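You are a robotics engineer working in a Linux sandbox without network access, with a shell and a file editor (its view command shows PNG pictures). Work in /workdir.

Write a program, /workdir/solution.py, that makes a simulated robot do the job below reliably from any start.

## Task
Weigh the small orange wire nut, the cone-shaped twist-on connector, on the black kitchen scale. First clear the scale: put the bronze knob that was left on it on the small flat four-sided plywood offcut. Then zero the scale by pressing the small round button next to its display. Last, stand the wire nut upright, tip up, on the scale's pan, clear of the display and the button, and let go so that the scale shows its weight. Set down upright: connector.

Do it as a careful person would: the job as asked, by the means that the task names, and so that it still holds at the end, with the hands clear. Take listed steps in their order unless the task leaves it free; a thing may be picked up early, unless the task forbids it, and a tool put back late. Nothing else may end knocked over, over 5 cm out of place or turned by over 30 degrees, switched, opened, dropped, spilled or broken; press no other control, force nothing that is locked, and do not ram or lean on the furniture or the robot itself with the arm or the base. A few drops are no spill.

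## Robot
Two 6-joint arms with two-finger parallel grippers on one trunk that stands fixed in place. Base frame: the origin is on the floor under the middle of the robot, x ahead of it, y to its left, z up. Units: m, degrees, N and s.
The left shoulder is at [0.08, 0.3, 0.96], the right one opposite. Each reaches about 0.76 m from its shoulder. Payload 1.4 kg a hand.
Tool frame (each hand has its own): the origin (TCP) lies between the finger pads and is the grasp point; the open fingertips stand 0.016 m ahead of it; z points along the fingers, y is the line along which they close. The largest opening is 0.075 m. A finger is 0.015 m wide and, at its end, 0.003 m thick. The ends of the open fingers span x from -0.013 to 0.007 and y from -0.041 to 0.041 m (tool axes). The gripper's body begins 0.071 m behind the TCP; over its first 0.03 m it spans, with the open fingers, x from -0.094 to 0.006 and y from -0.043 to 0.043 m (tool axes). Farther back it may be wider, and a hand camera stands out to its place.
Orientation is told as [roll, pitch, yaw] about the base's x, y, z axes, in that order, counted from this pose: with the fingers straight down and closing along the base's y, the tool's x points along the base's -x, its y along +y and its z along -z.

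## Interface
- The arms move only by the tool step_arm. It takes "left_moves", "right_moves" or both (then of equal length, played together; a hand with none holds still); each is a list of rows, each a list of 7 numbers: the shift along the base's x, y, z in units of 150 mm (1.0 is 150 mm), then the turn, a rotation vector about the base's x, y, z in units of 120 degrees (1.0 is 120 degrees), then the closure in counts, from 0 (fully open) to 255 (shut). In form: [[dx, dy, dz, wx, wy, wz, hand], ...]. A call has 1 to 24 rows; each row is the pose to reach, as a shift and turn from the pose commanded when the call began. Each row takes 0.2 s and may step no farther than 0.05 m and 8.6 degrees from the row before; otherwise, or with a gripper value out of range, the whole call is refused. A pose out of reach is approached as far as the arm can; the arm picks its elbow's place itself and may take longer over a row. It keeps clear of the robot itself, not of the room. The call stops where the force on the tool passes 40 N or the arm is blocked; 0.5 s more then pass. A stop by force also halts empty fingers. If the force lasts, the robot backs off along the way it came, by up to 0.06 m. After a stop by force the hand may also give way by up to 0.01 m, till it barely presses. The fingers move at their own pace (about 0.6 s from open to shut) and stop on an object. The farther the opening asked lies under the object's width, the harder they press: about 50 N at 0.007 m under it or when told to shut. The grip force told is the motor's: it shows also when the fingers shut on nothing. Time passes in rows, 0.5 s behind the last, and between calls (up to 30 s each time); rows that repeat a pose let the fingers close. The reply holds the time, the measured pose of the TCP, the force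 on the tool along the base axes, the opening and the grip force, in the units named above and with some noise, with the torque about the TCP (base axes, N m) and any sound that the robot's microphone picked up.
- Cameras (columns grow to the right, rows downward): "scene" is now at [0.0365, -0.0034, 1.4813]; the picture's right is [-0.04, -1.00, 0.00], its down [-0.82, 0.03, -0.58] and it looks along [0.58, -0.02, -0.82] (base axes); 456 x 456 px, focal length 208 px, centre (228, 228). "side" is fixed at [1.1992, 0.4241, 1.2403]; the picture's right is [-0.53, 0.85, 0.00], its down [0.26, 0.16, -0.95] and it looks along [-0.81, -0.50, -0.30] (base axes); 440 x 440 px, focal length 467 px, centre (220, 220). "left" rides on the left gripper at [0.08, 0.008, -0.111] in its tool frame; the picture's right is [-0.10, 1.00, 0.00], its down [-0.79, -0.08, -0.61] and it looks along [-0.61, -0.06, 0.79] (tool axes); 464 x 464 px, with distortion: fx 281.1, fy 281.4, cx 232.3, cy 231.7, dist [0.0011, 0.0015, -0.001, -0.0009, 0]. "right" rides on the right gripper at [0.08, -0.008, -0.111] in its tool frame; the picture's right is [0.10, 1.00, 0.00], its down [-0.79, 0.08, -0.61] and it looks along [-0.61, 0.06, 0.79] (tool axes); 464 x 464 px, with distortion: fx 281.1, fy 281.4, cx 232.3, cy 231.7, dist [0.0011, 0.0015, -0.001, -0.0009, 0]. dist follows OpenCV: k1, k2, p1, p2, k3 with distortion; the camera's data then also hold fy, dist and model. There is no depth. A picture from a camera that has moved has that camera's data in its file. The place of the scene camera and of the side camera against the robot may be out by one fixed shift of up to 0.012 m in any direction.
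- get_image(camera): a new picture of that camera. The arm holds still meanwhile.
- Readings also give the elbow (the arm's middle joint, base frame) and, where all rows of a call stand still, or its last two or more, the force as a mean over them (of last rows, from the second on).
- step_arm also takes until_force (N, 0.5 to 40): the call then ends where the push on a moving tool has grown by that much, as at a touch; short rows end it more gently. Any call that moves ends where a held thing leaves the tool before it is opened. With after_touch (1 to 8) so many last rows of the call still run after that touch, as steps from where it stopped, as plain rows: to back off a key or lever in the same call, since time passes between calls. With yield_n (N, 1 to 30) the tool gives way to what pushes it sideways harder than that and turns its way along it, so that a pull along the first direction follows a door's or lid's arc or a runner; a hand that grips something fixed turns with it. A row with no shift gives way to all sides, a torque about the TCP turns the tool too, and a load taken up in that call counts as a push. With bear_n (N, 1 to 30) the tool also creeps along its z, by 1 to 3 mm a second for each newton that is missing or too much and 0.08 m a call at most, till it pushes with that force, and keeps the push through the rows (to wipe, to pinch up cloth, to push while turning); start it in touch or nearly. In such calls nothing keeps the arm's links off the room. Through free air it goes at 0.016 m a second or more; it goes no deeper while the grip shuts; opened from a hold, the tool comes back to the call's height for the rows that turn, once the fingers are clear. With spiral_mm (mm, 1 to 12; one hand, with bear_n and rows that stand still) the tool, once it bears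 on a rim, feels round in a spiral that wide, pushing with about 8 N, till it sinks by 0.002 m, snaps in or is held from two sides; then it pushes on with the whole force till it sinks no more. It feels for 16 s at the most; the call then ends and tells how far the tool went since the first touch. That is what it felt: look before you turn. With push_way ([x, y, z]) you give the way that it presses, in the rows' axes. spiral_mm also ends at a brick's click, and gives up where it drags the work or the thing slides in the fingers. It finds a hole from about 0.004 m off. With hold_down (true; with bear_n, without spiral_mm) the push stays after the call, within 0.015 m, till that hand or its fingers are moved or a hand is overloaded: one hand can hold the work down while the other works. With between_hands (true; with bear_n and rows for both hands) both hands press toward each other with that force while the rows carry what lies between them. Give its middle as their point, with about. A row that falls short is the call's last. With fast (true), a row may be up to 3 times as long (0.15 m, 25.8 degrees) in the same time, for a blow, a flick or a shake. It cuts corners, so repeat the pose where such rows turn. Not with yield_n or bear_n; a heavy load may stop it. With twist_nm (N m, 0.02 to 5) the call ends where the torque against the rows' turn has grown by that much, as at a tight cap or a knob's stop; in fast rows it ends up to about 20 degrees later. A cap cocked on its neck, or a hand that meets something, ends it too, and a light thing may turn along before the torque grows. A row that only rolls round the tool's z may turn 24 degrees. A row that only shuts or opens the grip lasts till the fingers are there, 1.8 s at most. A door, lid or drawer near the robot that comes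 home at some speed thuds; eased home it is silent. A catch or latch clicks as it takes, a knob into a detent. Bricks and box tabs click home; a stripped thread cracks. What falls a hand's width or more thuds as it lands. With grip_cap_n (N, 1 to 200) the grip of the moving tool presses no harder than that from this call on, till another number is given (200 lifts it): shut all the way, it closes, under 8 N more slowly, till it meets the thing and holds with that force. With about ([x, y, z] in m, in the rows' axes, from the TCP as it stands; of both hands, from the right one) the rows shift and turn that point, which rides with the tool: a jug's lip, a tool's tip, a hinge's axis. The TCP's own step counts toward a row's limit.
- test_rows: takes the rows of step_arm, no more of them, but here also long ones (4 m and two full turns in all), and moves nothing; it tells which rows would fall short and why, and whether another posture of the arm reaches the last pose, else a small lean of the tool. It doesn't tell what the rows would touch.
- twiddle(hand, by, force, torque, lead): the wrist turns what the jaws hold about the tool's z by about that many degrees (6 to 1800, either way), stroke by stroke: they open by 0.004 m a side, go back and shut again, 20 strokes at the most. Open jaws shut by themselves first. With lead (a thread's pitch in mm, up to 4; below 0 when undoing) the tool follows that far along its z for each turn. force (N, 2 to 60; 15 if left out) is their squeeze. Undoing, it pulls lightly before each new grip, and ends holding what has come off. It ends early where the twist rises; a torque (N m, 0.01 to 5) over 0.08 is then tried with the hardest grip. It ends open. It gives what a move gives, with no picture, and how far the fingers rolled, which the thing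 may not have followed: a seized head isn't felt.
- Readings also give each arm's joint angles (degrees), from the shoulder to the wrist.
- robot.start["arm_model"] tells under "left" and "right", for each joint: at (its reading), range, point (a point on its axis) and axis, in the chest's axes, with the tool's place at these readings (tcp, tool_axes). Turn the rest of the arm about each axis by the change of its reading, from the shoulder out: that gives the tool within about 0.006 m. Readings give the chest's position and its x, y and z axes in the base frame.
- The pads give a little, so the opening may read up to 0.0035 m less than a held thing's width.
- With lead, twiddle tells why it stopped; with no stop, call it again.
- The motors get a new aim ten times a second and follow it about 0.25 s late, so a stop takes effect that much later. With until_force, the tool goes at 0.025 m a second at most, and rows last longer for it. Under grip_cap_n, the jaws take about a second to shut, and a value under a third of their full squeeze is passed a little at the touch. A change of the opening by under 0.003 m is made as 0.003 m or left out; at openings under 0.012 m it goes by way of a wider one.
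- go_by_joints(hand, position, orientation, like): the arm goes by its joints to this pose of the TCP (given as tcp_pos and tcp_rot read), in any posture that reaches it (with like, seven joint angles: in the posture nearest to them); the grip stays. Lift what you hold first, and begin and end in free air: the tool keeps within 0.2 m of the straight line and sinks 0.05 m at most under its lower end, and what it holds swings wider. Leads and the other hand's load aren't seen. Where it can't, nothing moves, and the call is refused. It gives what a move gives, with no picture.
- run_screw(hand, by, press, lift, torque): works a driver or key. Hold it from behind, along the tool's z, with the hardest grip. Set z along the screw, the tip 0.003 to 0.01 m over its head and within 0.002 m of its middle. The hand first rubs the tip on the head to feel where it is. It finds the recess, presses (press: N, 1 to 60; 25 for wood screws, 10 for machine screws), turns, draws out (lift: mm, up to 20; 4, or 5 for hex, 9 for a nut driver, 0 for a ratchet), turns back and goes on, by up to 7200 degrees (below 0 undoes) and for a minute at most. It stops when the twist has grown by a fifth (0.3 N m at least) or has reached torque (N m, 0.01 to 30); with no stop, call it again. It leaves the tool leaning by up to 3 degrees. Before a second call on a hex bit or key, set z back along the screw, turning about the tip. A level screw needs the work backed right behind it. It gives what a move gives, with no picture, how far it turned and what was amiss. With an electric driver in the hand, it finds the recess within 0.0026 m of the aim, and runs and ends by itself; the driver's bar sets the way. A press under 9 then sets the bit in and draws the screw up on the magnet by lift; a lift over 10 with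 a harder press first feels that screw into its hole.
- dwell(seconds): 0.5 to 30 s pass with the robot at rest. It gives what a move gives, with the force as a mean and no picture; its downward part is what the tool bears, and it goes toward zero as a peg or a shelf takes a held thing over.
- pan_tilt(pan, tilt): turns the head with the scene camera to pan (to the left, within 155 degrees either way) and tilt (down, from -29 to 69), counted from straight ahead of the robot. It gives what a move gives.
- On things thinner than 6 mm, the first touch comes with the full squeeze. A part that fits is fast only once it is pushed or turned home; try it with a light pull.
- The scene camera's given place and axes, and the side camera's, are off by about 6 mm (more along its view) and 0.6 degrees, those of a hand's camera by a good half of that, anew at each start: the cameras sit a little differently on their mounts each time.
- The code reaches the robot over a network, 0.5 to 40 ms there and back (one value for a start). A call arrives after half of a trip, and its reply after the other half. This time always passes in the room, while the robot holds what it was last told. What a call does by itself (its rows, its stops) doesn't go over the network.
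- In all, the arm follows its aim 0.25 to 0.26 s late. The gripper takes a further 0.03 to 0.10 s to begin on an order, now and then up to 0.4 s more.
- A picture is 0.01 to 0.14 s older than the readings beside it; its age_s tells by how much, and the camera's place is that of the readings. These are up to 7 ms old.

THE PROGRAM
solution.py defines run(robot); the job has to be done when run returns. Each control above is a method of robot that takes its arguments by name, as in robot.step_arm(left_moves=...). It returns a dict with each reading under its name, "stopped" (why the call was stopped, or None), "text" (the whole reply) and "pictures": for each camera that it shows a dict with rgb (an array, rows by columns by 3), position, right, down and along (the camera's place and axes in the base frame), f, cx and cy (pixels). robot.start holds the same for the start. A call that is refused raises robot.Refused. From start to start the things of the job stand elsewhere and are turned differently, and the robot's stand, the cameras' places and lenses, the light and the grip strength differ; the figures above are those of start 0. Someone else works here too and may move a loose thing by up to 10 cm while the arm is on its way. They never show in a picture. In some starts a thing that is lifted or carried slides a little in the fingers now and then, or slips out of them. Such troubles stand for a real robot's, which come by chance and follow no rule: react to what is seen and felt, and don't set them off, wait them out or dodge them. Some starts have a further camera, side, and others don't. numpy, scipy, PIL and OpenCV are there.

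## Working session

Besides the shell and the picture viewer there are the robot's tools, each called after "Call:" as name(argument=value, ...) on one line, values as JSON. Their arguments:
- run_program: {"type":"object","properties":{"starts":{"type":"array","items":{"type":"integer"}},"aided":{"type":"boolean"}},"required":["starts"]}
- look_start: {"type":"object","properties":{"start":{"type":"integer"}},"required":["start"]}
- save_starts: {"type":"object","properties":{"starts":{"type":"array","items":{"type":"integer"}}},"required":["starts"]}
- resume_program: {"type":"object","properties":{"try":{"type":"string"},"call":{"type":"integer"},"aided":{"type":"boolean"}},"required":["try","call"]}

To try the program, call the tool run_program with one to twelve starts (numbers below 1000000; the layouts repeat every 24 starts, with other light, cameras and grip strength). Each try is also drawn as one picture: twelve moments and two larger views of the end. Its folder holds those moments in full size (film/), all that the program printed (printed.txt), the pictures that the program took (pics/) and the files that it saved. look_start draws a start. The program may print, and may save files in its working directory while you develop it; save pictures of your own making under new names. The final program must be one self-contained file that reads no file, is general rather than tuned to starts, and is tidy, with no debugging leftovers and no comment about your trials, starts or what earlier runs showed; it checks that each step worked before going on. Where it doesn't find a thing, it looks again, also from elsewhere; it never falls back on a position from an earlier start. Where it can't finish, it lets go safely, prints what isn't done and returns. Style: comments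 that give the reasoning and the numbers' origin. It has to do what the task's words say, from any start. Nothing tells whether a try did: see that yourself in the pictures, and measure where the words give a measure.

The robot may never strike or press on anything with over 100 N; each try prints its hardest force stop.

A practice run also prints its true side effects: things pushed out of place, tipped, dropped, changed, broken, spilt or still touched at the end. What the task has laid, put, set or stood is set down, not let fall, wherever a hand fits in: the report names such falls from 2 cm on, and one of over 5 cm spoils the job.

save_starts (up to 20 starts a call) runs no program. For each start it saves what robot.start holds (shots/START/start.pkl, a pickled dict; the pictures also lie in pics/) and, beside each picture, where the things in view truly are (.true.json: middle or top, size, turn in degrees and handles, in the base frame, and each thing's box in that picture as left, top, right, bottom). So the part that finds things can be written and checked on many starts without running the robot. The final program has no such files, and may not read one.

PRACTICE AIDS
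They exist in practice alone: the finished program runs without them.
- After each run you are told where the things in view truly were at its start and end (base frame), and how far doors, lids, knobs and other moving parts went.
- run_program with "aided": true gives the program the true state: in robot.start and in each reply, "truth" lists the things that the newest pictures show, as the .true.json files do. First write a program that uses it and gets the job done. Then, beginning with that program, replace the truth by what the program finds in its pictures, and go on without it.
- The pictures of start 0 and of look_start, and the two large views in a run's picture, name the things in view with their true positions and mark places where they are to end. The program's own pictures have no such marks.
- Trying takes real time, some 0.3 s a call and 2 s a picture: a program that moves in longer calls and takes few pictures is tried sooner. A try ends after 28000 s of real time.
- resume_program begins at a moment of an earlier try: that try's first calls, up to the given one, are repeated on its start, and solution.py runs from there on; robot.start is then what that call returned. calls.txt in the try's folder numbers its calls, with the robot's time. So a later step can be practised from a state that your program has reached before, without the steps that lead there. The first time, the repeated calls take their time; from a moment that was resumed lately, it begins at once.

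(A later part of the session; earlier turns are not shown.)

Call:
run_program(starts=[1081,1082,1083,1084,1085,1086,1087,1088,1089,1090,1091,1092])

```text
start 1081: the program ran to its end; ended at 124 s after 74 calls; force stops 0; side effects: none; picture: runs/040_start1081/film.png
truly, at the start (base frame, m): bronze cabinet knob middle [0.603, -0.051, 0.911], turned -145.0 degrees; plywood offcut middle [0.502, -0.206, 0.889], turned 90.0 degrees; kitchen scale tare button middle [0.564, -0.055, 0.899], slid to -0.0 (shut 0.0, open 0.002); wire connector middle [0.616, 0.125, 0.892], turned 179.0 degrees; kitchen scale pan top [0.668, 0.0, 0.898], turned -90.0 degrees; shelf support clip middle [0.66, 0.26, 0.886], turned 90.0 degrees; kitchen scale middle [0.65, 0.0, 0.889], turned -90.0 degrees; cedar shim middle [0.71, -0.58, 0.883], turned 88.0 degrees; cedar shim middle [0.76, -0.58, 0.883], turned 93.0 degrees; fourth hinge screw middle [0.83, 0.404, 0.898], slid to 0.014 (shut 0.0, open 0.014)
truly, at the end (base frame, m): bronze cabinet knob middle [0.503, -0.207, 0.911], turned -158.0 degrees; plywood offcut middle [0.502, -0.206, 0.889], turned 90.0 degrees; kitchen scale tare button middle [0.564, -0.055, 0.899], slid to -0.0 (shut 0.0, open 0.002); wire connector middle [0.635, 0.015, 0.91], turned 171.0 degrees; kitchen scale pan top [0.668, 0.0, 0.898], turned -90.0 degrees; cedar shim middle [0.71, -0.58, 0.883], turned 88.0 degrees; shelf support clip middle [0.66, 0.26, 0.886], turned 90.0 degrees; cedar shim middle [0.76, -0.58, 0.883], turned 93.0 degrees; flat marking pencil middle [0.77, 0.632, 0.883], turned 98.0 degrees; vise sliding jaw middle [0.517, -0.88, 0.96], slid to 0.0 (shut 0.0, open 0.048); marking awl middle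 [0.824, 0.61, 0.894], turned 94.0 degrees
truly, parts that move: kitchen scale tare button slides from 0 (shut) to 2 (open) mm: -0 at the start, -0 to 2 on the way, -0 at the end; fourth hinge screw slides from 0 (shut) to 14 (open) mm: 14 at the start, 14 to 14 on the way, 14 at the end; vise crank handle turns from 0 (shut) to 2880 (open) degrees: 0 at the start, 0 to 0 on the way, 0 at the end; vise sliding jaw slides from 0 (shut) to 48 (open) mm: 0 at the start, 0 to 0 on the way, 0 at the end; first hinge screw slides from 0 (shut) to 14 (open) mm: 0 at the start, 0 to 0 on the way, 0 at the end; second hinge screw slides from 0 (shut) to 14 (open) mm: 0 at the start, 0 to 0 on the way, 0 at the end; third hinge screw slides from 0 (shut) to 14 (open) mm: 0 at the start, 0 to 0 on the way, 0 at the end

start 1082: the program ran to its end; ended at 128 s after 77 calls; force stops 0; side effects: none; picture: runs/040_start1082/film.png
truly, at the start (base frame, m): bronze cabinet knob middle [0.673, -0.098, 0.911], turned -146.0 degrees; plywood offcut middle [0.603, -0.37, 0.889], turned -153.0 degrees; kitchen scale tare button middle [0.564, -0.105, 0.899], slid to -0.0 (shut 0.0, open 0.002); wire connector middle [0.67, 0.265, 0.892], turned 118.0 degrees; kitchen scale pan top [0.668, -0.05, 0.898], turned -90.0 degrees; shelf support clip middle [0.66, 0.21, 0.886], turned 90.0 degrees; kitchen scale middle [0.65, -0.05, 0.889], turned -90.0 degrees; third hinge screw middle [0.83, 0.306, 0.912], slid to 0.0 (shut 0.0, open 0.014); cedar shim middle [0.71, -0.63, 0.883], turned 88.0 degrees
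truly, at the end (base frame, m): bronze cabinet knob middle [0.601, -0.369, 0.911], turned -171.0 degrees; plywood offcut middle [0.603, -0.37, 0.889], turned -153.0 degrees; kitchen scale tare button middle [0.564, -0.105, 0.899], slid to -0.0 (shut 0.0, open 0.002); wire connector middle [0.622, -0.036, 0.91], turned 91.0 degrees; kitchen scale pan top [0.668, -0.05, 0.898], turned -90.0 degrees; cedar shim middle [0.71, -0.63, 0.883], turned 88.0 degrees; shelf support clip middle [0.66, 0.21, 0.886], turned 90.0 degrees; cedar shim middle [0.76, -0.63, 0.883], turned 93.0 degrees; flat marking pencil middle [0.77, 0.582, 0.883], turned 98.0 degrees
truly, parts that move: kitchen scale tare button slides from 0 (shut) to 2 (open) mm: -0 at the start, -0 to 2 on the way, -0 at the end; third hinge screw slides from 0 (shut) to 14 (open) mm: 0 at the start, 0 to 0 on the way, 0 at the end; first hinge screw slides from 0 (shut) to 14 (open) mm: 0 at the start, 0 to 0 on the way, 0 at the end; second hinge screw slides from 0 (shut) to 14 (open) mm: 0 at the start, 0 to 0 on the way, 0 at the end; first dowel slides from 0 (shut) to 16 (open) mm: 0 at the start, 0 to 0 on the way, 0 at the end; fourth hinge screw slides from 0 (shut) to 14 (open) mm: 14 at the start, 14 to 14 on the way, 14 at the end

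start 1083: the program ran to its end; ended at 127 s after 82 calls; force stops 0; side effects: none; picture: runs/040_start1083/film.png
truly, at the start (base frame, m): bronze cabinet knob middle [0.606, 0.045, 0.911], turned -73.0 degrees; plywood offcut middle [0.653, -0.107, 0.889], turned 23.0 degrees; kitchen scale tare button middle [0.564, 0.045, 0.899], slid to -0.0 (shut 0.0, open 0.002); wire connector middle [0.731, 0.212, 0.892], turned 158.0 degrees; kitchen scale pan top [0.668, 0.1, 0.898], turned -90.0 degrees; shelf support clip middle [0.66, 0.36, 0.886], turned 90.0 degrees; kitchen scale middle [0.65, 0.1, 0.889], turned -90.0 degrees; cedar shim middle [0.71, -0.48, 0.883], turned 88.0 degrees; cedar shim middle [0.76, -0.48, 0.883], turned 93.0 degrees; first hinge screw middle [0.83, 0.216, 0.912], slid to 0.0 (shut 0.0, open 0.014)
truly, at the end (base frame, m): bronze cabinet knob middle [0.651, -0.112, 0.911], turned -88.0 degrees; plywood offcut middle [0.653, -0.107, 0.889], turned 23.0 degrees; kitchen scale tare button middle [0.564, 0.045, 0.899], slid to -0.0 (shut 0.0, open 0.002); wire connector middle [0.67, 0.1, 0.91], turned 147.0 degrees; kitchen scale pan top [0.668, 0.1, 0.898], turned -90.0 degrees; shelf support clip middle [0.66, 0.36, 0.886], turned 90.0 degrees; vise crank handle middle [0.401, -0.78, 0.959], turned to 0.0 degrees (shut 0.0, open 2880.0); cedar shim middle [0.71, -0.48, 0.883], turned 88.0 degrees; vise sliding jaw middle [0.517, -0.78, 0.96], slid to 0.0 (shut 0.0, open 0.048); cedar shim middle [0.76, -0.48, 0.883], turned 93.0 degrees
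truly, parts that move: kitchen scale tare button slides from 0 (shut) to 2 (open) mm: -0 at the start, -0 to 2 on the way, -0 at the end; first hinge screw slides from 0 (shut) to 14 (open) mm: 0 at the start, 0 to 0 on the way, 0 at the end; third hinge screw slides from 0 (shut) to 14 (open) mm: 0 at the start, 0 to 0 on the way, 0 at the end; vise crank handle turns from 0 (shut) to 2880 (open) degrees: 0 at the start, 0 to 0 on the way, 0 at the end; vise sliding jaw slides from 0 (shut) to 48 (open) mm: 0 at the start, 0 to 0 on the way, 0 at the end; second hinge screw slides from 0 (shut) to 14 (open) mm: 0 at the start, 0 to 0 on the way, 0 at the end

start 1084: the program ran to its end; ended at 138 s after 82 calls; force stops 0; side effects: none; picture: runs/040_start1084/film.png
truly, at the start (base frame, m): bronze cabinet knob middle [0.622, -0.005, 0.911], turned -123.0 degrees; plywood offcut middle [0.672, -0.175, 0.889], turned 57.0 degrees; kitchen scale tare button middle [0.564, -0.055, 0.899], slid to -0.0 (shut 0.0, open 0.002); wire connector middle [0.738, 0.182, 0.892], turned 31.0 degrees; kitchen scale pan top [0.668, 0.0, 0.898], turned -90.0 degrees; shelf support clip middle [0.66, 0.26, 0.886], turned 90.0 degrees; kitchen scale middle [0.65, 0.0, 0.889], turned -90.0 degrees; cedar shim middle [0.71, -0.58, 0.883], turned 88.0 degrees; cedar shim middle [0.76, -0.58, 0.883], turned 93.0 degrees
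truly, at the end (base frame, m): bronze cabinet knob middle [0.674, -0.176, 0.911], turned -136.0 degrees; plywood offcut middle [0.672, -0.175, 0.889], turned 57.0 degrees; kitchen scale tare button middle [0.564, -0.055, 0.899], slid to -0.0 (shut 0.0, open 0.002); wire connector middle [0.639, 0.012, 0.91], turned 25.0 degrees; kitchen scale pan top [0.668, 0.0, 0.898], turned -90.0 degrees; cedar shim middle [0.71, -0.58, 0.883], turned 88.0 degrees; shelf support clip middle [0.66, 0.26, 0.886], turned 90.0 degrees; cedar shim middle [0.76, -0.58, 0.883], turned 93.0 degrees; vise crank handle middle [0.401, -0.88, 0.959], turned to 0.0 degrees (shut 0.0, open 2880.0); flat marking pencil middle [0.77, 0.632, 0.883], turned 98.0 degrees; vise sliding jaw middle [0.517, -0.88, 0.96], slid to 0.0 (shut 0.0, open 0.048)
truly, parts that move: kitchen scale tare button slides from 0 (shut) to 2 (open) mm: -0 at the start, -0 to 2 on the way, -0 at the end; vise crank handle turns from 0 (shut) to 2880 (open) degrees: 0 at the start, 0 to 0 on the way, 0 at the end; vise sliding jaw slides from 0 (shut) to 48 (open) mm: 0 at the start, 0 to 0 on the way, 0 at the end; first hinge screw slides from 0 (shut) to 14 (open) mm: 0 at the start, 0 to 0 on the way, 0 at the end; second hinge screw slides from 0 (shut) to 14 (open) mm: 0 at the start, 0 to 0 on the way, 0 at the end; third hinge screw slides from 0 (shut) to 14 (open) mm: 0 at the start, 0 to 0 on the way, 0 at the end; fourth hinge screw slides from 0 (shut) to 14 (open) mm: 14 at the start, 14 to 14 on the way, 14 at the end
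Trying to stand the wire nut on the pan: the wire nut is no longer where it was seen.

start 1085: the program ran to its end; ended at 244 s after 138 calls; force stops 0; side effects: none; picture: runs/040_start1085/film.png
truly, at the start (base frame, m): bronze cabinet knob middle [0.739, 0.043, 0.911], turned 82.0 degrees; plywood offcut middle [0.516, -0.138, 0.889], turned 63.0 degrees; kitchen scale tare button middle [0.564, -0.005, 0.899], slid to -0.0 (shut 0.0, open 0.002); wire connector middle [0.724, 0.332, 0.892], turned -50.0 degrees; kitchen scale pan top [0.668, 0.05, 0.898], turned -90.0 degrees; shelf support clip middle [0.66, 0.31, 0.886], turned 90.0 degrees; kitchen scale middle [0.65, 0.05, 0.889], turned -90.0 degrees; cedar shim middle [0.71, -0.53, 0.883], turned 88.0 degrees; cedar shim middle [0.76, -0.53, 0.883], turned 93.0 degrees; second hinge screw middle [0.83, 0.214, 0.912], slid to 0.0 (shut 0.0, open 0.014)
truly, at the end (base frame, m): bronze cabinet knob middle [0.519, -0.138, 0.911], turned 66.0 degrees; plywood offcut middle [0.516, -0.138, 0.889], turned 63.0 degrees; kitchen scale tare button middle [0.564, -0.005, 0.899], slid to -0.0 (shut 0.0, open 0.002); wire connector middle [0.669, 0.049, 0.91], turned -74.0 degrees; kitchen scale pan top [0.668, 0.05, 0.898], turned -90.0 degrees; shelf support clip middle [0.66, 0.31, 0.886], turned 90.0 degrees; cedar shim middle [0.71, -0.53, 0.883], turned 88.0 degrees; vise sliding jaw middle [0.517, -0.83, 0.96], slid to 0.0 (shut 0.0, open 0.048); cedar shim middle [0.76, -0.53, 0.883], turned 93.0 degrees
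truly, parts that move: kitchen scale tare button slides from 0 (shut) to 2 (open) mm: -0 at the start, -0 to 2 on the way, -0 at the end; second hinge screw slides from 0 (shut) to 14 (open) mm: 0 at the start, 0 to 0 on the way, 0 at the end; vise crank handle turns from 0 (shut) to 2880 (open) degrees: 0 at the start, 0 to 0 on the way, 0 at the end; vise sliding jaw slides from 0 (shut) to 48 (open) mm: 0 at the start, 0 to 0 on the way, 0 at the end; first hinge screw slides from 0 (shut) to 14 (open) mm: 0 at the start, 0 to 0 on the way, 0 at the end; third hinge screw slides from 0 (shut) to 14 (open) mm: 0 at the start, 0 to 0 on the way, 0 at the end; first dowel slides from 0 (shut) to 16 (open) mm: 0 at the start, 0 to 0 on the way, 0 at the end; fourth hinge screw slides from 0 (shut) to 14 (open) mm: 14 at the start, 14 to 14 on the way, 14 at the end
Trying to put the knob on the offcut: the knob has slipped out of the fingers.

start 1086: the program ran to its end; ended at 136 s after 81 calls; force stops 0; side effects: none; picture: runs/040_start1086/film.png
truly, at the start (base frame, m): bronze cabinet knob middle [0.596, 0.06, 0.911], turned 46.0 degrees; plywood offcut middle [0.572, -0.261, 0.889], turned -148.0 degrees; kitchen scale tare button middle [0.564, -0.055, 0.899], slid to -0.0 (shut 0.0, open 0.002); wire connector middle [0.598, 0.109, 0.892], turned -135.0 degrees; kitchen scale pan top [0.668, 0.0, 0.898], turned -90.0 degrees; shelf support clip middle [0.66, 0.26, 0.886], turned 90.0 degrees; kitchen scale middle [0.65, 0.0, 0.889], turned -90.0 degrees; cedar shim middle [0.71, -0.58, 0.883], turned 88.0 degrees; cedar shim middle [0.76, -0.58, 0.883], turned 93.0 degrees
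truly, at the end (base frame, m): bronze cabinet knob middle [0.57, -0.259, 0.911], turned 16.0 degrees; plywood offcut middle [0.572, -0.261, 0.889], turned -148.0 degrees; kitchen scale tare button middle [0.564, -0.055, 0.899], slid to -0.0 (shut 0.0, open 0.002); wire connector middle [0.652, 0.013, 0.91], turned -141.0 degrees; kitchen scale pan top [0.668, 0.0, 0.898], turned -90.0 degrees; cedar shim middle [0.71, -0.58, 0.883], turned 88.0 degrees; shelf support clip middle [0.66, 0.26, 0.886], turned 90.0 degrees; cedar shim middle [0.76, -0.58, 0.883], turned 93.0 degrees; flat marking pencil middle [0.77, 0.632, 0.883], turned 98.0 degrees; vise sliding jaw middle [0.517, -0.88, 0.96], slid to 0.0 (shut 0.0, open 0.048)
truly, parts that move: kitchen scale tare button slides from 0 (shut) to 2 (open) mm: -0 at the start, -0 to 2 on the way, -0 at the end; vise sliding jaw slides from 0 (shut) to 48 (open) mm: 0 at the start, 0 to 0 on the way, 0 at the end; first hinge screw slides from 0 (shut) to 14 (open) mm: 0 at the start, 0 to 0 on the way, 0 at the end; second hinge screw slides from 0 (shut) to 14 (open) mm: 0 at the start, 0 to 0 on the way, 0 at the end; third hinge screw slides from 0 (shut) to 14 (open) mm: 0 at the start, 0 to 0 on the way, 0 at the end

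start 1087: the program ran to its end; ended at 129 s after 82 calls; force stops 0; side effects: none; picture: runs/040_start1087/film.png
truly, at the start (base frame, m): bronze cabinet knob middle [0.624, 0.064, 0.911], turned 93.0 degrees; plywood offcut middle [0.648, -0.114, 0.889], turned 140.0 degrees; kitchen scale tare button middle [0.564, -0.005, 0.899], slid to -0.0 (shut 0.0, open 0.002); wire connector middle [0.715, 0.241, 0.892], turned -62.0 degrees; kitchen scale pan top [0.668, 0.05, 0.898], turned -90.0 degrees; shelf support clip middle [0.66, 0.31, 0.886], turned 90.0 degrees; kitchen scale middle [0.65, 0.05, 0.889], turned -90.0 degrees; cedar shim middle [0.71, -0.53, 0.883], turned 88.0 degrees; cedar shim middle [0.76, -0.53, 0.883], turned 93.0 degrees; second hinge screw middle [0.83, 0.214, 0.912], slid to 0.0 (shut 0.0, open 0.014)
truly, at the end (base frame, m): bronze cabinet knob middle [0.65, -0.113, 0.911], turned 77.0 degrees; plywood offcut middle [0.648, -0.114, 0.889], turned 140.0 degrees; kitchen scale tare button middle [0.564, -0.005, 0.899], slid to -0.0 (shut 0.0, open 0.002); wire connector middle [0.656, 0.048, 0.91], turned -80.0 degrees; kitchen scale pan top [0.668, 0.05, 0.898], turned -90.0 degrees; cedar shim middle [0.71, -0.53, 0.883], turned 88.0 degrees; shelf support clip middle [0.66, 0.31, 0.886], turned 90.0 degrees; cedar shim middle [0.76, -0.53, 0.883], turned 93.0 degrees; vise sliding jaw middle [0.517, -0.83, 0.96], slid to 0.0 (shut 0.0, open 0.048); flat marking pencil middle [0.77, 0.682, 0.883], turned 98.0 degrees
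truly, parts that move: kitchen scale tare button slides from 0 (shut) to 2 (open) mm: -0 at the start, -0 to 2 on the way, -0 at the end; second hinge screw slides from 0 (shut) to 14 (open) mm: 0 at the start, 0 to 0 on the way, 0 at the end; vise sliding jaw slides from 0 (shut) to 48 (open) mm: 0 at the start, 0 to 0 on the way, 0 at the end; first hinge screw slides from 0 (shut) to 14 (open) mm: 0 at the start, 0 to 0 on the way, 0 at the end; third hinge screw slides from 0 (shut) to 14 (open) mm: 0 at the start, 0 to 0 on the way, 0 at the end; fourth hinge screw slides from 0 (shut) to 14 (open) mm: 14 at the start, 14 to 14 on the way, 14 at the end

start 1088: the program ran to its end; ended at 137 s after 87 calls; force stops 0; side effects: none; picture: runs/040_start1088/film.png
truly, at the start (base frame, m): bronze cabinet knob middle [0.617, 0.04, 0.911], turned -113.0 degrees; plywood offcut middle [0.604, -0.146, 0.889], turned -142.0 degrees; kitchen scale tare button middle [0.564, -0.005, 0.899], slid to -0.0 (shut 0.0, open 0.002); wire connector middle [0.712, 0.249, 0.892], turned 63.0 degrees; kitchen scale pan top [0.668, 0.05, 0.898], turned -90.0 degrees; shelf support clip middle [0.66, 0.31, 0.886], turned 90.0 degrees; kitchen scale middle [0.65, 0.05, 0.889], turned -90.0 degrees; cedar shim middle [0.71, -0.53, 0.883], turned 88.0 degrees; cedar shim middle [0.76, -0.53, 0.883], turned 93.0 degrees; second hinge screw middle [0.83, 0.214, 0.912], slid to 0.0 (shut 0.0, open 0.014)
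truly, at the end (base frame, m): bronze cabinet knob middle [0.601, -0.144, 0.911], turned -129.0 degrees; plywood offcut middle [0.604, -0.146, 0.889], turned -142.0 degrees; kitchen scale tare button middle [0.564, -0.005, 0.899], slid to -0.0 (shut 0.0, open 0.002); wire connector middle [0.669, 0.048, 0.91], turned 47.0 degrees; kitchen scale pan top [0.668, 0.05, 0.898], turned -90.0 degrees; shelf support clip middle [0.66, 0.31, 0.886], turned 90.0 degrees; cedar shim middle [0.71, -0.53, 0.883], turned 88.0 degrees; cedar shim middle [0.76, -0.53, 0.883], turned 93.0 degrees; vise sliding jaw middle [0.517, -0.83, 0.96], slid to 0.0 (shut 0.0, open 0.048); flat marking pencil middle [0.77, 0.682, 0.883], turned 98.0 degrees
truly, parts that move: kitchen scale tare button slides from 0 (shut) to 2 (open) mm: -0 at the start, -0 to 2 on the way, -0 at the end; second hinge screw slides from 0 (shut) to 14 (open) mm: 0 at the start, 0 to 0 on the way, 0 at the end; first hinge screw slides from 0 (shut) to 14 (open) mm: 0 at the start, 0 to 0 on the way, 0 at the end; third hinge screw slides from 0 (shut) to 14 (open) mm: 0 at the start, 0 to 0 on the way, 0 at the end; fourth hinge screw slides from 0 (shut) to 14 (open) mm: 14 at the start, 14 to 14 on the way, 14 at the end; vise sliding jaw slides from 0 (shut) to 48 (open) mm: 0 at the start, 0 to 0 on the way, 0 at the end

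start 1089: the program ran to its end; ended at 125 s after 74 calls; force stops 0; side effects: none; picture: runs/040_start1089/film.png
truly, at the start (base frame, m): bronze cabinet knob middle [0.618, 0.059, 0.911], turned -141.0 degrees; plywood offcut middle [0.577, -0.156, 0.889], turned -112.0 degrees; kitchen scale tare button middle [0.564, -0.005, 0.899], slid to -0.0 (shut 0.0, open 0.002); wire connector middle [0.698, 0.226, 0.892], turned -20.0 degrees; kitchen scale pan top [0.668, 0.05, 0.898], turned -90.0 degrees; shelf support clip middle [0.66, 0.31, 0.886], turned 90.0 degrees; kitchen scale middle [0.65, 0.05, 0.889], turned -90.0 degrees; cedar shim middle [0.71, -0.53, 0.883], turned 88.0 degrees; cedar shim middle [0.76, -0.53, 0.883], turned 93.0 degrees; second hinge screw middle [0.83, 0.214, 0.912], slid to 0.0 (shut 0.0, open 0.014)
truly, at the end (base frame, m): bronze cabinet knob middle [0.576, -0.156, 0.911], turned -158.0 degrees; plywood offcut middle [0.577, -0.156, 0.889], turned -112.0 degrees; kitchen scale tare button middle [0.564, -0.005, 0.899], slid to -0.0 (shut 0.0, open 0.002); wire connector middle [0.651, 0.049, 0.91], turned -37.0 degrees; kitchen scale pan top [0.668, 0.05, 0.898], turned -90.0 degrees; shelf support clip middle [0.66, 0.31, 0.886], turned 90.0 degrees; cedar shim middle [0.71, -0.53, 0.883], turned 88.0 degrees; cedar shim middle [0.76, -0.53, 0.883], turned 93.0 degrees; vise sliding jaw middle [0.517, -0.83, 0.96], slid to 0.0 (shut 0.0, open 0.048); flat marking pencil middle [0.77, 0.682, 0.883], turned 98.0 degrees
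truly, parts that move: kitchen scale tare button slides from 0 (shut) to 2 (open) mm: -0 at the start, -0 to 2 on the way, -0 at the end; second hinge screw slides from 0 (shut) to 14 (open) mm: 0 at the start, 0 to 0 on the way, 0 at the end; vise sliding jaw slides from 0 (shut) to 48 (open) mm: 0 at the start, 0 to 0 on the way, 0 at the end; first hinge screw slides from 0 (shut) to 14 (open) mm: 0 at the start, 0 to 0 on the way, 0 at the end; third hinge screw slides from 0 (shut) to 14 (open) mm: 0 at the start, 0 to 0 on the way, 0 at the end; fourth hinge screw slides from 0 (shut) to 14 (open) mm: 14 at the start, 14 to 14 on the way, 14 at the end

start 1090: the program ran to its end; ended at 124 s after 78 calls; force stops 0; side effects: none; picture: runs/040_start1090/film.png
truly, at the start (base frame, m): bronze cabinet knob middle [0.631, 0.012, 0.911], turned -54.0 degrees; plywood offcut middle [0.694, -0.235, 0.889], turned -95.0 degrees; kitchen scale tare button middle [0.564, -0.055, 0.899], slid to -0.0 (shut 0.0, open 0.002); wire connector middle [0.643, 0.171, 0.892], turned -42.0 degrees; kitchen scale pan top [0.668, 0.0, 0.898], turned -90.0 degrees; shelf support clip middle [0.66, 0.26, 0.886], turned 90.0 degrees; kitchen scale middle [0.65, 0.0, 0.889], turned -90.0 degrees; cedar shim middle [0.71, -0.58, 0.883], turned 88.0 degrees; cedar shim middle [0.76, -0.58, 0.883], turned 93.0 degrees
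truly, at the end (base frame, m): bronze cabinet knob middle [0.69, -0.236, 0.911], turned -78.0 degrees; plywood offcut middle [0.694, -0.235, 0.889], turned -94.0 degrees; kitchen scale tare button middle [0.564, -0.055, 0.899], slid to -0.0 (shut 0.0, open 0.002); wire connector middle [0.637, 0.014, 0.91], turned -57.0 degrees; kitchen scale pan top [0.668, 0.0, 0.898], turned -90.0 degrees; cedar shim middle [0.71, -0.58, 0.883], turned 88.0 degrees; shelf support clip middle [0.66, 0.26, 0.886], turned 90.0 degrees; cedar shim middle [0.76, -0.58, 0.883], turned 93.0 degrees; flat marking pencil middle [0.77, 0.632, 0.883], turned 98.0 degrees; vise sliding jaw middle [0.517, -0.88, 0.96], slid to 0.0 (shut 0.0, open 0.048); marking awl middle [0.824, 0.61, 0.894], turned 94.0 degrees
truly, parts that move: kitchen scale tare button slides from 0 (shut) to 2 (open) mm: -0 at the start, -0 to 2 on the way, -0 at the end; vise crank handle turns from 0 (shut) to 2880 (open) degrees: 0 at the start, 0 to 0 on the way, 0 at the end; vise sliding jaw slides from 0 (shut) to 48 (open) mm: 0 at the start, 0 to 0 on the way, 0 at the end; first hinge screw slides from 0 (shut) to 14 (open) mm: 0 at the start, 0 to 0 on the way, 0 at the end; second hinge screw slides from 0 (shut) to 14 (open) mm: 0 at the start, 0 to 0 on the way, 0 at the end; third hinge screw slides from 0 (shut) to 14 (open) mm: 0 at the start, 0 to 0 on the way, 0 at the end; fourth hinge screw slides from 0 (shut) to 14 (open) mm: 14 at the start, 14 to 14 on the way, 14 at the end

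start 1091: the program ran to its end; ended at 174 s after 98 calls; force stops 0; side effects: none; picture: runs/040_start1091/film.png
truly, at the start (base frame, m): bronze cabinet knob middle [0.682, 0.068, 0.911], turned -20.0 degrees; plywood offcut middle [0.644, -0.237, 0.889], turned -53.0 degrees; kitchen scale tare button middle [0.564, -0.055, 0.899], slid to -0.0 (shut 0.0, open 0.002); wire connector middle [0.648, 0.13, 0.892], turned 77.0 degrees; kitchen scale pan top [0.668, 0.0, 0.898], turned -90.0 degrees; shelf support clip middle [0.66, 0.26, 0.886], turned 90.0 degrees; kitchen scale middle [0.65, 0.0, 0.889], turned -90.0 degrees; cedar shim middle [0.71, -0.58, 0.883], turned 88.0 degrees; cedar shim middle [0.76, -0.58, 0.883], turned 93.0 degrees
truly, at the end (base frame, m): bronze cabinet knob middle [0.641, -0.238, 0.911], turned -41.0 degrees; plywood offcut middle [0.644, -0.237, 0.889], turned -53.0 degrees; kitchen scale tare button middle [0.564, -0.055, 0.899], slid to -0.0 (shut 0.0, open 0.002); wire connector middle [0.634, 0.016, 0.91], turned 67.0 degrees; kitchen scale pan top [0.668, 0.0, 0.898], turned -90.0 degrees; cedar shim middle [0.71, -0.58, 0.883], turned 88.0 degrees; shelf support clip middle [0.66, 0.26, 0.886], turned 90.0 degrees; cedar shim middle [0.76, -0.58, 0.883], turned 93.0 degrees; flat marking pencil middle [0.77, 0.632, 0.883], turned 98.0 degrees; vise sliding jaw middle [0.517, -0.88, 0.96], slid to 0.0 (shut 0.0, open 0.048)
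truly, parts that move: kitchen scale tare button slides from 0 (shut) to 2 (open) mm: -0 at the start, -0 to 2 on the way, -0 at the end; vise crank handle turns from 0 (shut) to 2880 (open) degrees: 0 at the start, 0 to 0 on the way, 0 at the end; vise sliding jaw slides from 0 (shut) to 48 (open) mm: 0 at the start, 0 to 0 on the way, 0 at the end; first hinge screw slides from 0 (shut) to 14 (open) mm: 0 at the start, 0 to 0 on the way, 0 at the end; second hinge screw slides from 0 (shut) to 14 (open) mm: 0 at the start, 0 to 0 on the way, 0 at the end; third hinge screw slides from 0 (shut) to 14 (open) mm: 0 at the start, 0 to 0 on the way, 0 at the end

start 1092: the program ran to its end; ended at 119 s after 74 calls; force stops 0; side effects: none; picture: runs/040_start1092/film.png
truly, at the start (base frame, m): bronze cabinet knob middle [0.619, -0.004, 0.911], turned -25.0 degrees; plywood offcut middle [0.598, -0.257, 0.889], turned 96.0 degrees; kitchen scale tare button middle [0.564, -0.005, 0.899], slid to -0.0 (shut 0.0, open 0.002); wire connector middle [0.614, 0.156, 0.892], turned 95.0 degrees; kitchen scale pan top [0.668, 0.05, 0.898], turned -90.0 degrees; shelf support clip middle [0.66, 0.31, 0.886], turned 90.0 degrees; kitchen scale middle [0.65, 0.05, 0.889], turned -90.0 degrees; cedar shim middle [0.71, -0.53, 0.883], turned 88.0 degrees; cedar shim middle [0.76, -0.53, 0.883], turned 93.0 degrees; second hinge screw middle [0.83, 0.214, 0.912], slid to 0.0 (shut 0.0, open 0.014)
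truly, at the end (base frame, m): bronze cabinet knob middle [0.598, -0.258, 0.911], turned -49.0 degrees; plywood offcut middle [0.598, -0.257, 0.889], turned 96.0 degrees; kitchen scale tare button middle [0.564, -0.005, 0.899], slid to -0.0 (shut 0.0, open 0.002); wire connector middle [0.651, 0.062, 0.91], turned 88.0 degrees; kitchen scale pan top [0.668, 0.05, 0.898], turned -90.0 degrees; shelf support clip middle [0.66, 0.31, 0.886], turned 90.0 degrees; cedar shim middle [0.71, -0.53, 0.883], turned 88.0 degrees; vise sliding jaw middle [0.517, -0.83, 0.96], slid to 0.0 (shut 0.0, open 0.048); cedar shim middle [0.76, -0.53, 0.883], turned 93.0 degrees; flat marking pencil middle [0.77, 0.682, 0.883], turned 98.0 degrees
truly, parts that move: kitchen scale tare button slides from 0 (shut) to 2 (open) mm: -0 at the start, -0 to 1.8 on the way, -0 at the end; second hinge screw slides from 0 (shut) to 14 (open) mm: 0 at the start, 0 to 0 on the way, 0 at the end; vise crank handle turns from 0 (shut) to 2880 (open) degrees: 0 at the start, 0 to 0 on the way, 0 at the end; vise sliding jaw slides from 0 (shut) to 48 (open) mm: 0 at the start, 0 to 0 on the way, 0 at the end; first hinge screw slides from 0 (shut) to 14 (open) mm: 0 at the start, 0 to 0 on the way, 0 at the end; third hinge screw slides from 0 (shut) to 14 (open) mm: 0 at the start, 0 to 0 on the way, 0 at the end
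```

```bash
cd /workdir && python3 - <<'EOF'
import glob,cv2,numpy as np
ims=[]
for d in sorted(glob.glob('runs/040_*')):
    f=sorted(glob.glob(d+'/pics/*_[lr]*.png'))[-1]
    im=cv2.imread(f)[:260,52:412][::-1,::-1].copy(); im=cv2.resize(im,None,fx=1.2,fy=1.2,interpolation=cv2.INTER_CUBIC)
    cv2.putText(im,d[-4:],(4,18),0,.6,(0,255,255),2); ims.append(im)
cv2.imwrite('v/end.png',np.vstack([np.hstack(ims[i:i+4]) for i in range(0,12,4)]))
rows=[]
for r in ('040_start1084','040_start1085'):
    fs=[f for f in sorted(glob.glob(f'runs/{r}/pics/*.png')) if '/000_' not in f]
    sc=[i for i,f in enumerate(fs) if 'scene' in f]; k=sc[1]; ims=[]
    for f in [fs[sc[0]],fs[k-3],fs[k-2],fs[k-1],fs[k]]:
        im=cv2.imread(f)
        if 'scene' in f: im=im[140:290,140:290]
        im=cv2.resize(im,(360,360),interpolation=cv2.INTER_CUBIC); cv2.putText(im,r[-4:]+' '+f.split('/')[-1],(4,16),0,.55,(0,255,255)); ims.append(im)
    rows.append(np.hstack(ims))
cv2.imwrite('v/m.png',np.vstack(rows))
EOF
cat runs/040_*/printed.txt; md5sum solution.py runs/040_start1092/solution.py
```

```text
Trying to stand the wire nut on the pan: the wire nut is no longer where it was seen.
Trying to put the knob on the offcut: the knob has slipped out of the fingers.
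a3a31f73639189c0c8029f9d16409a0f  solution.py
a3a31f73639189c0c8029f9d16409a0f  runs/040_start1092/solution.py
```

View /workdir/v/end.png

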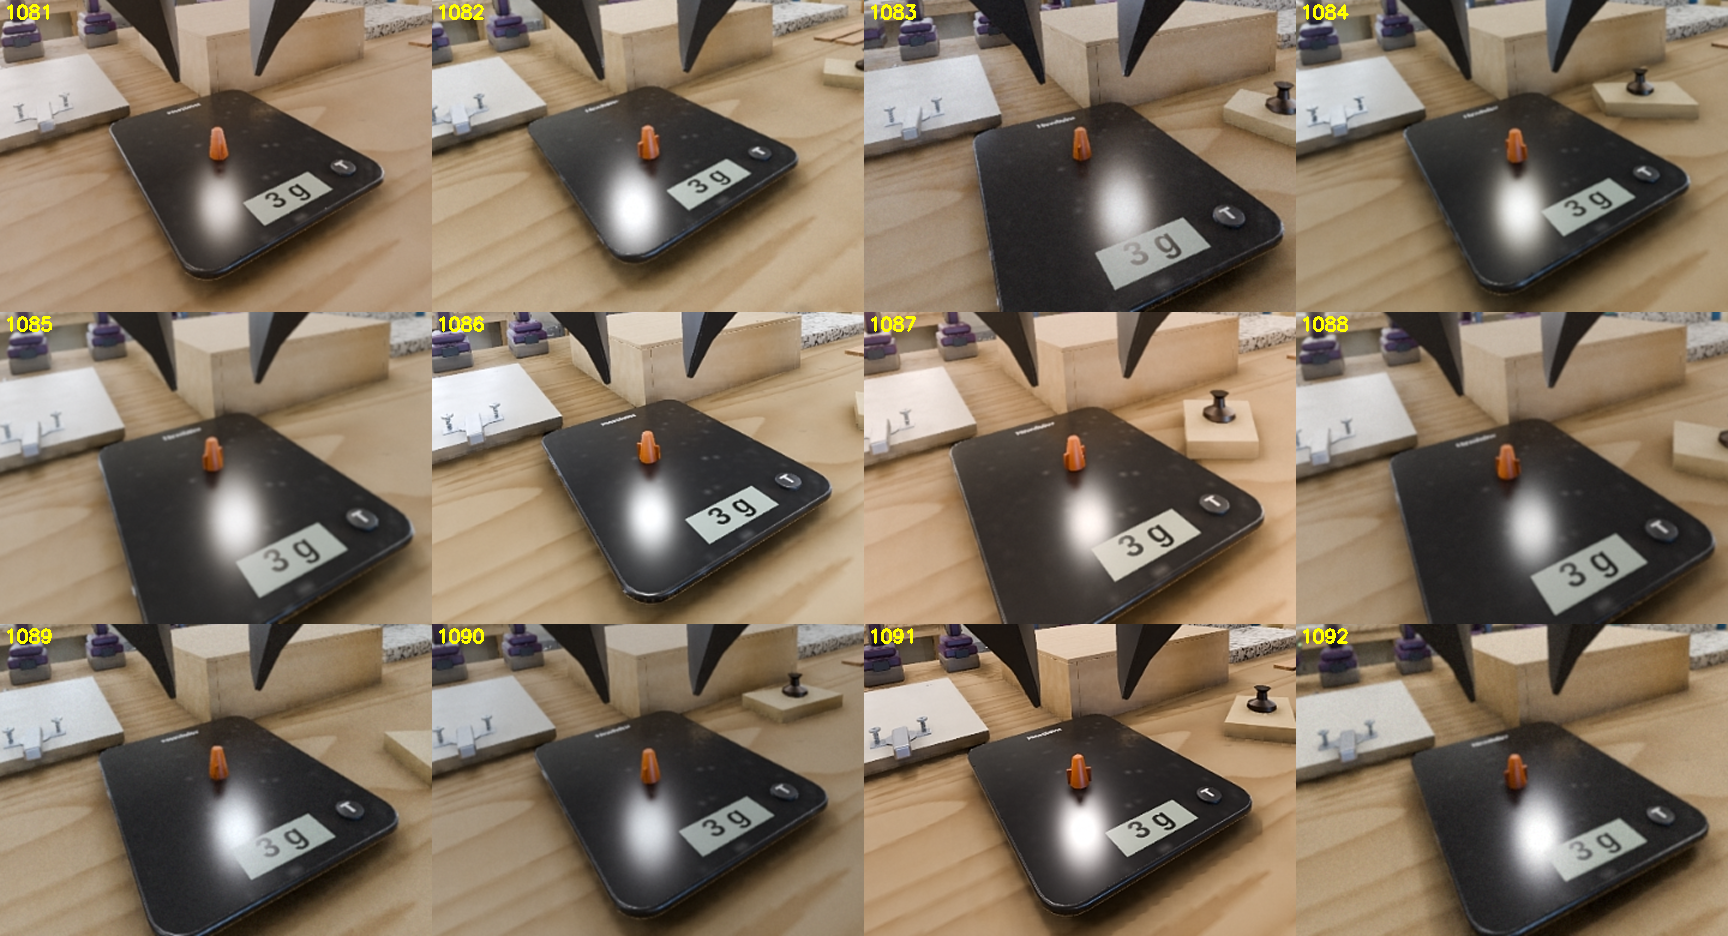

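View /workdir/v/m.png

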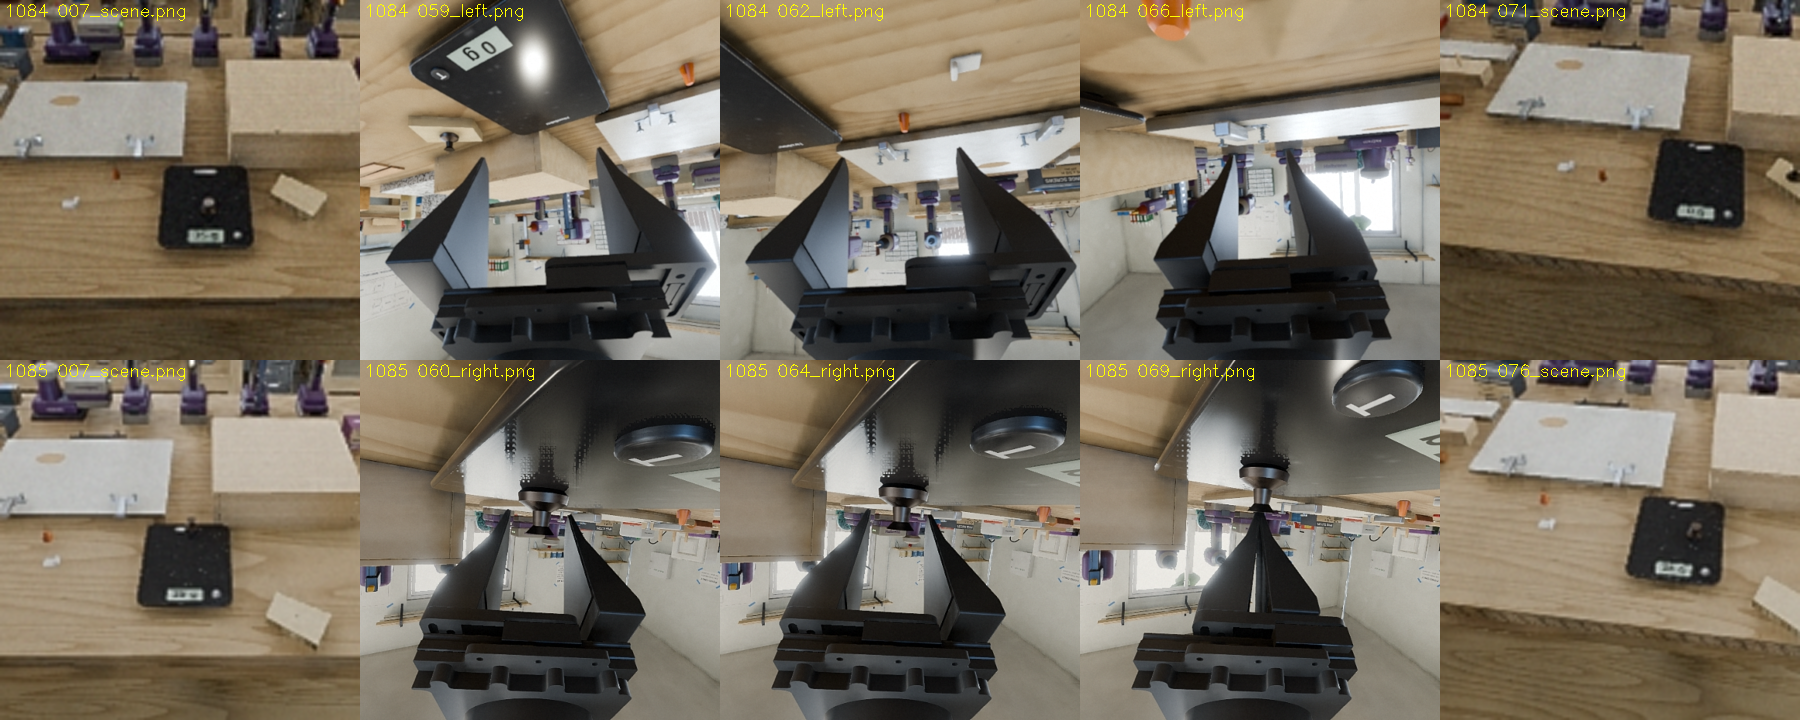

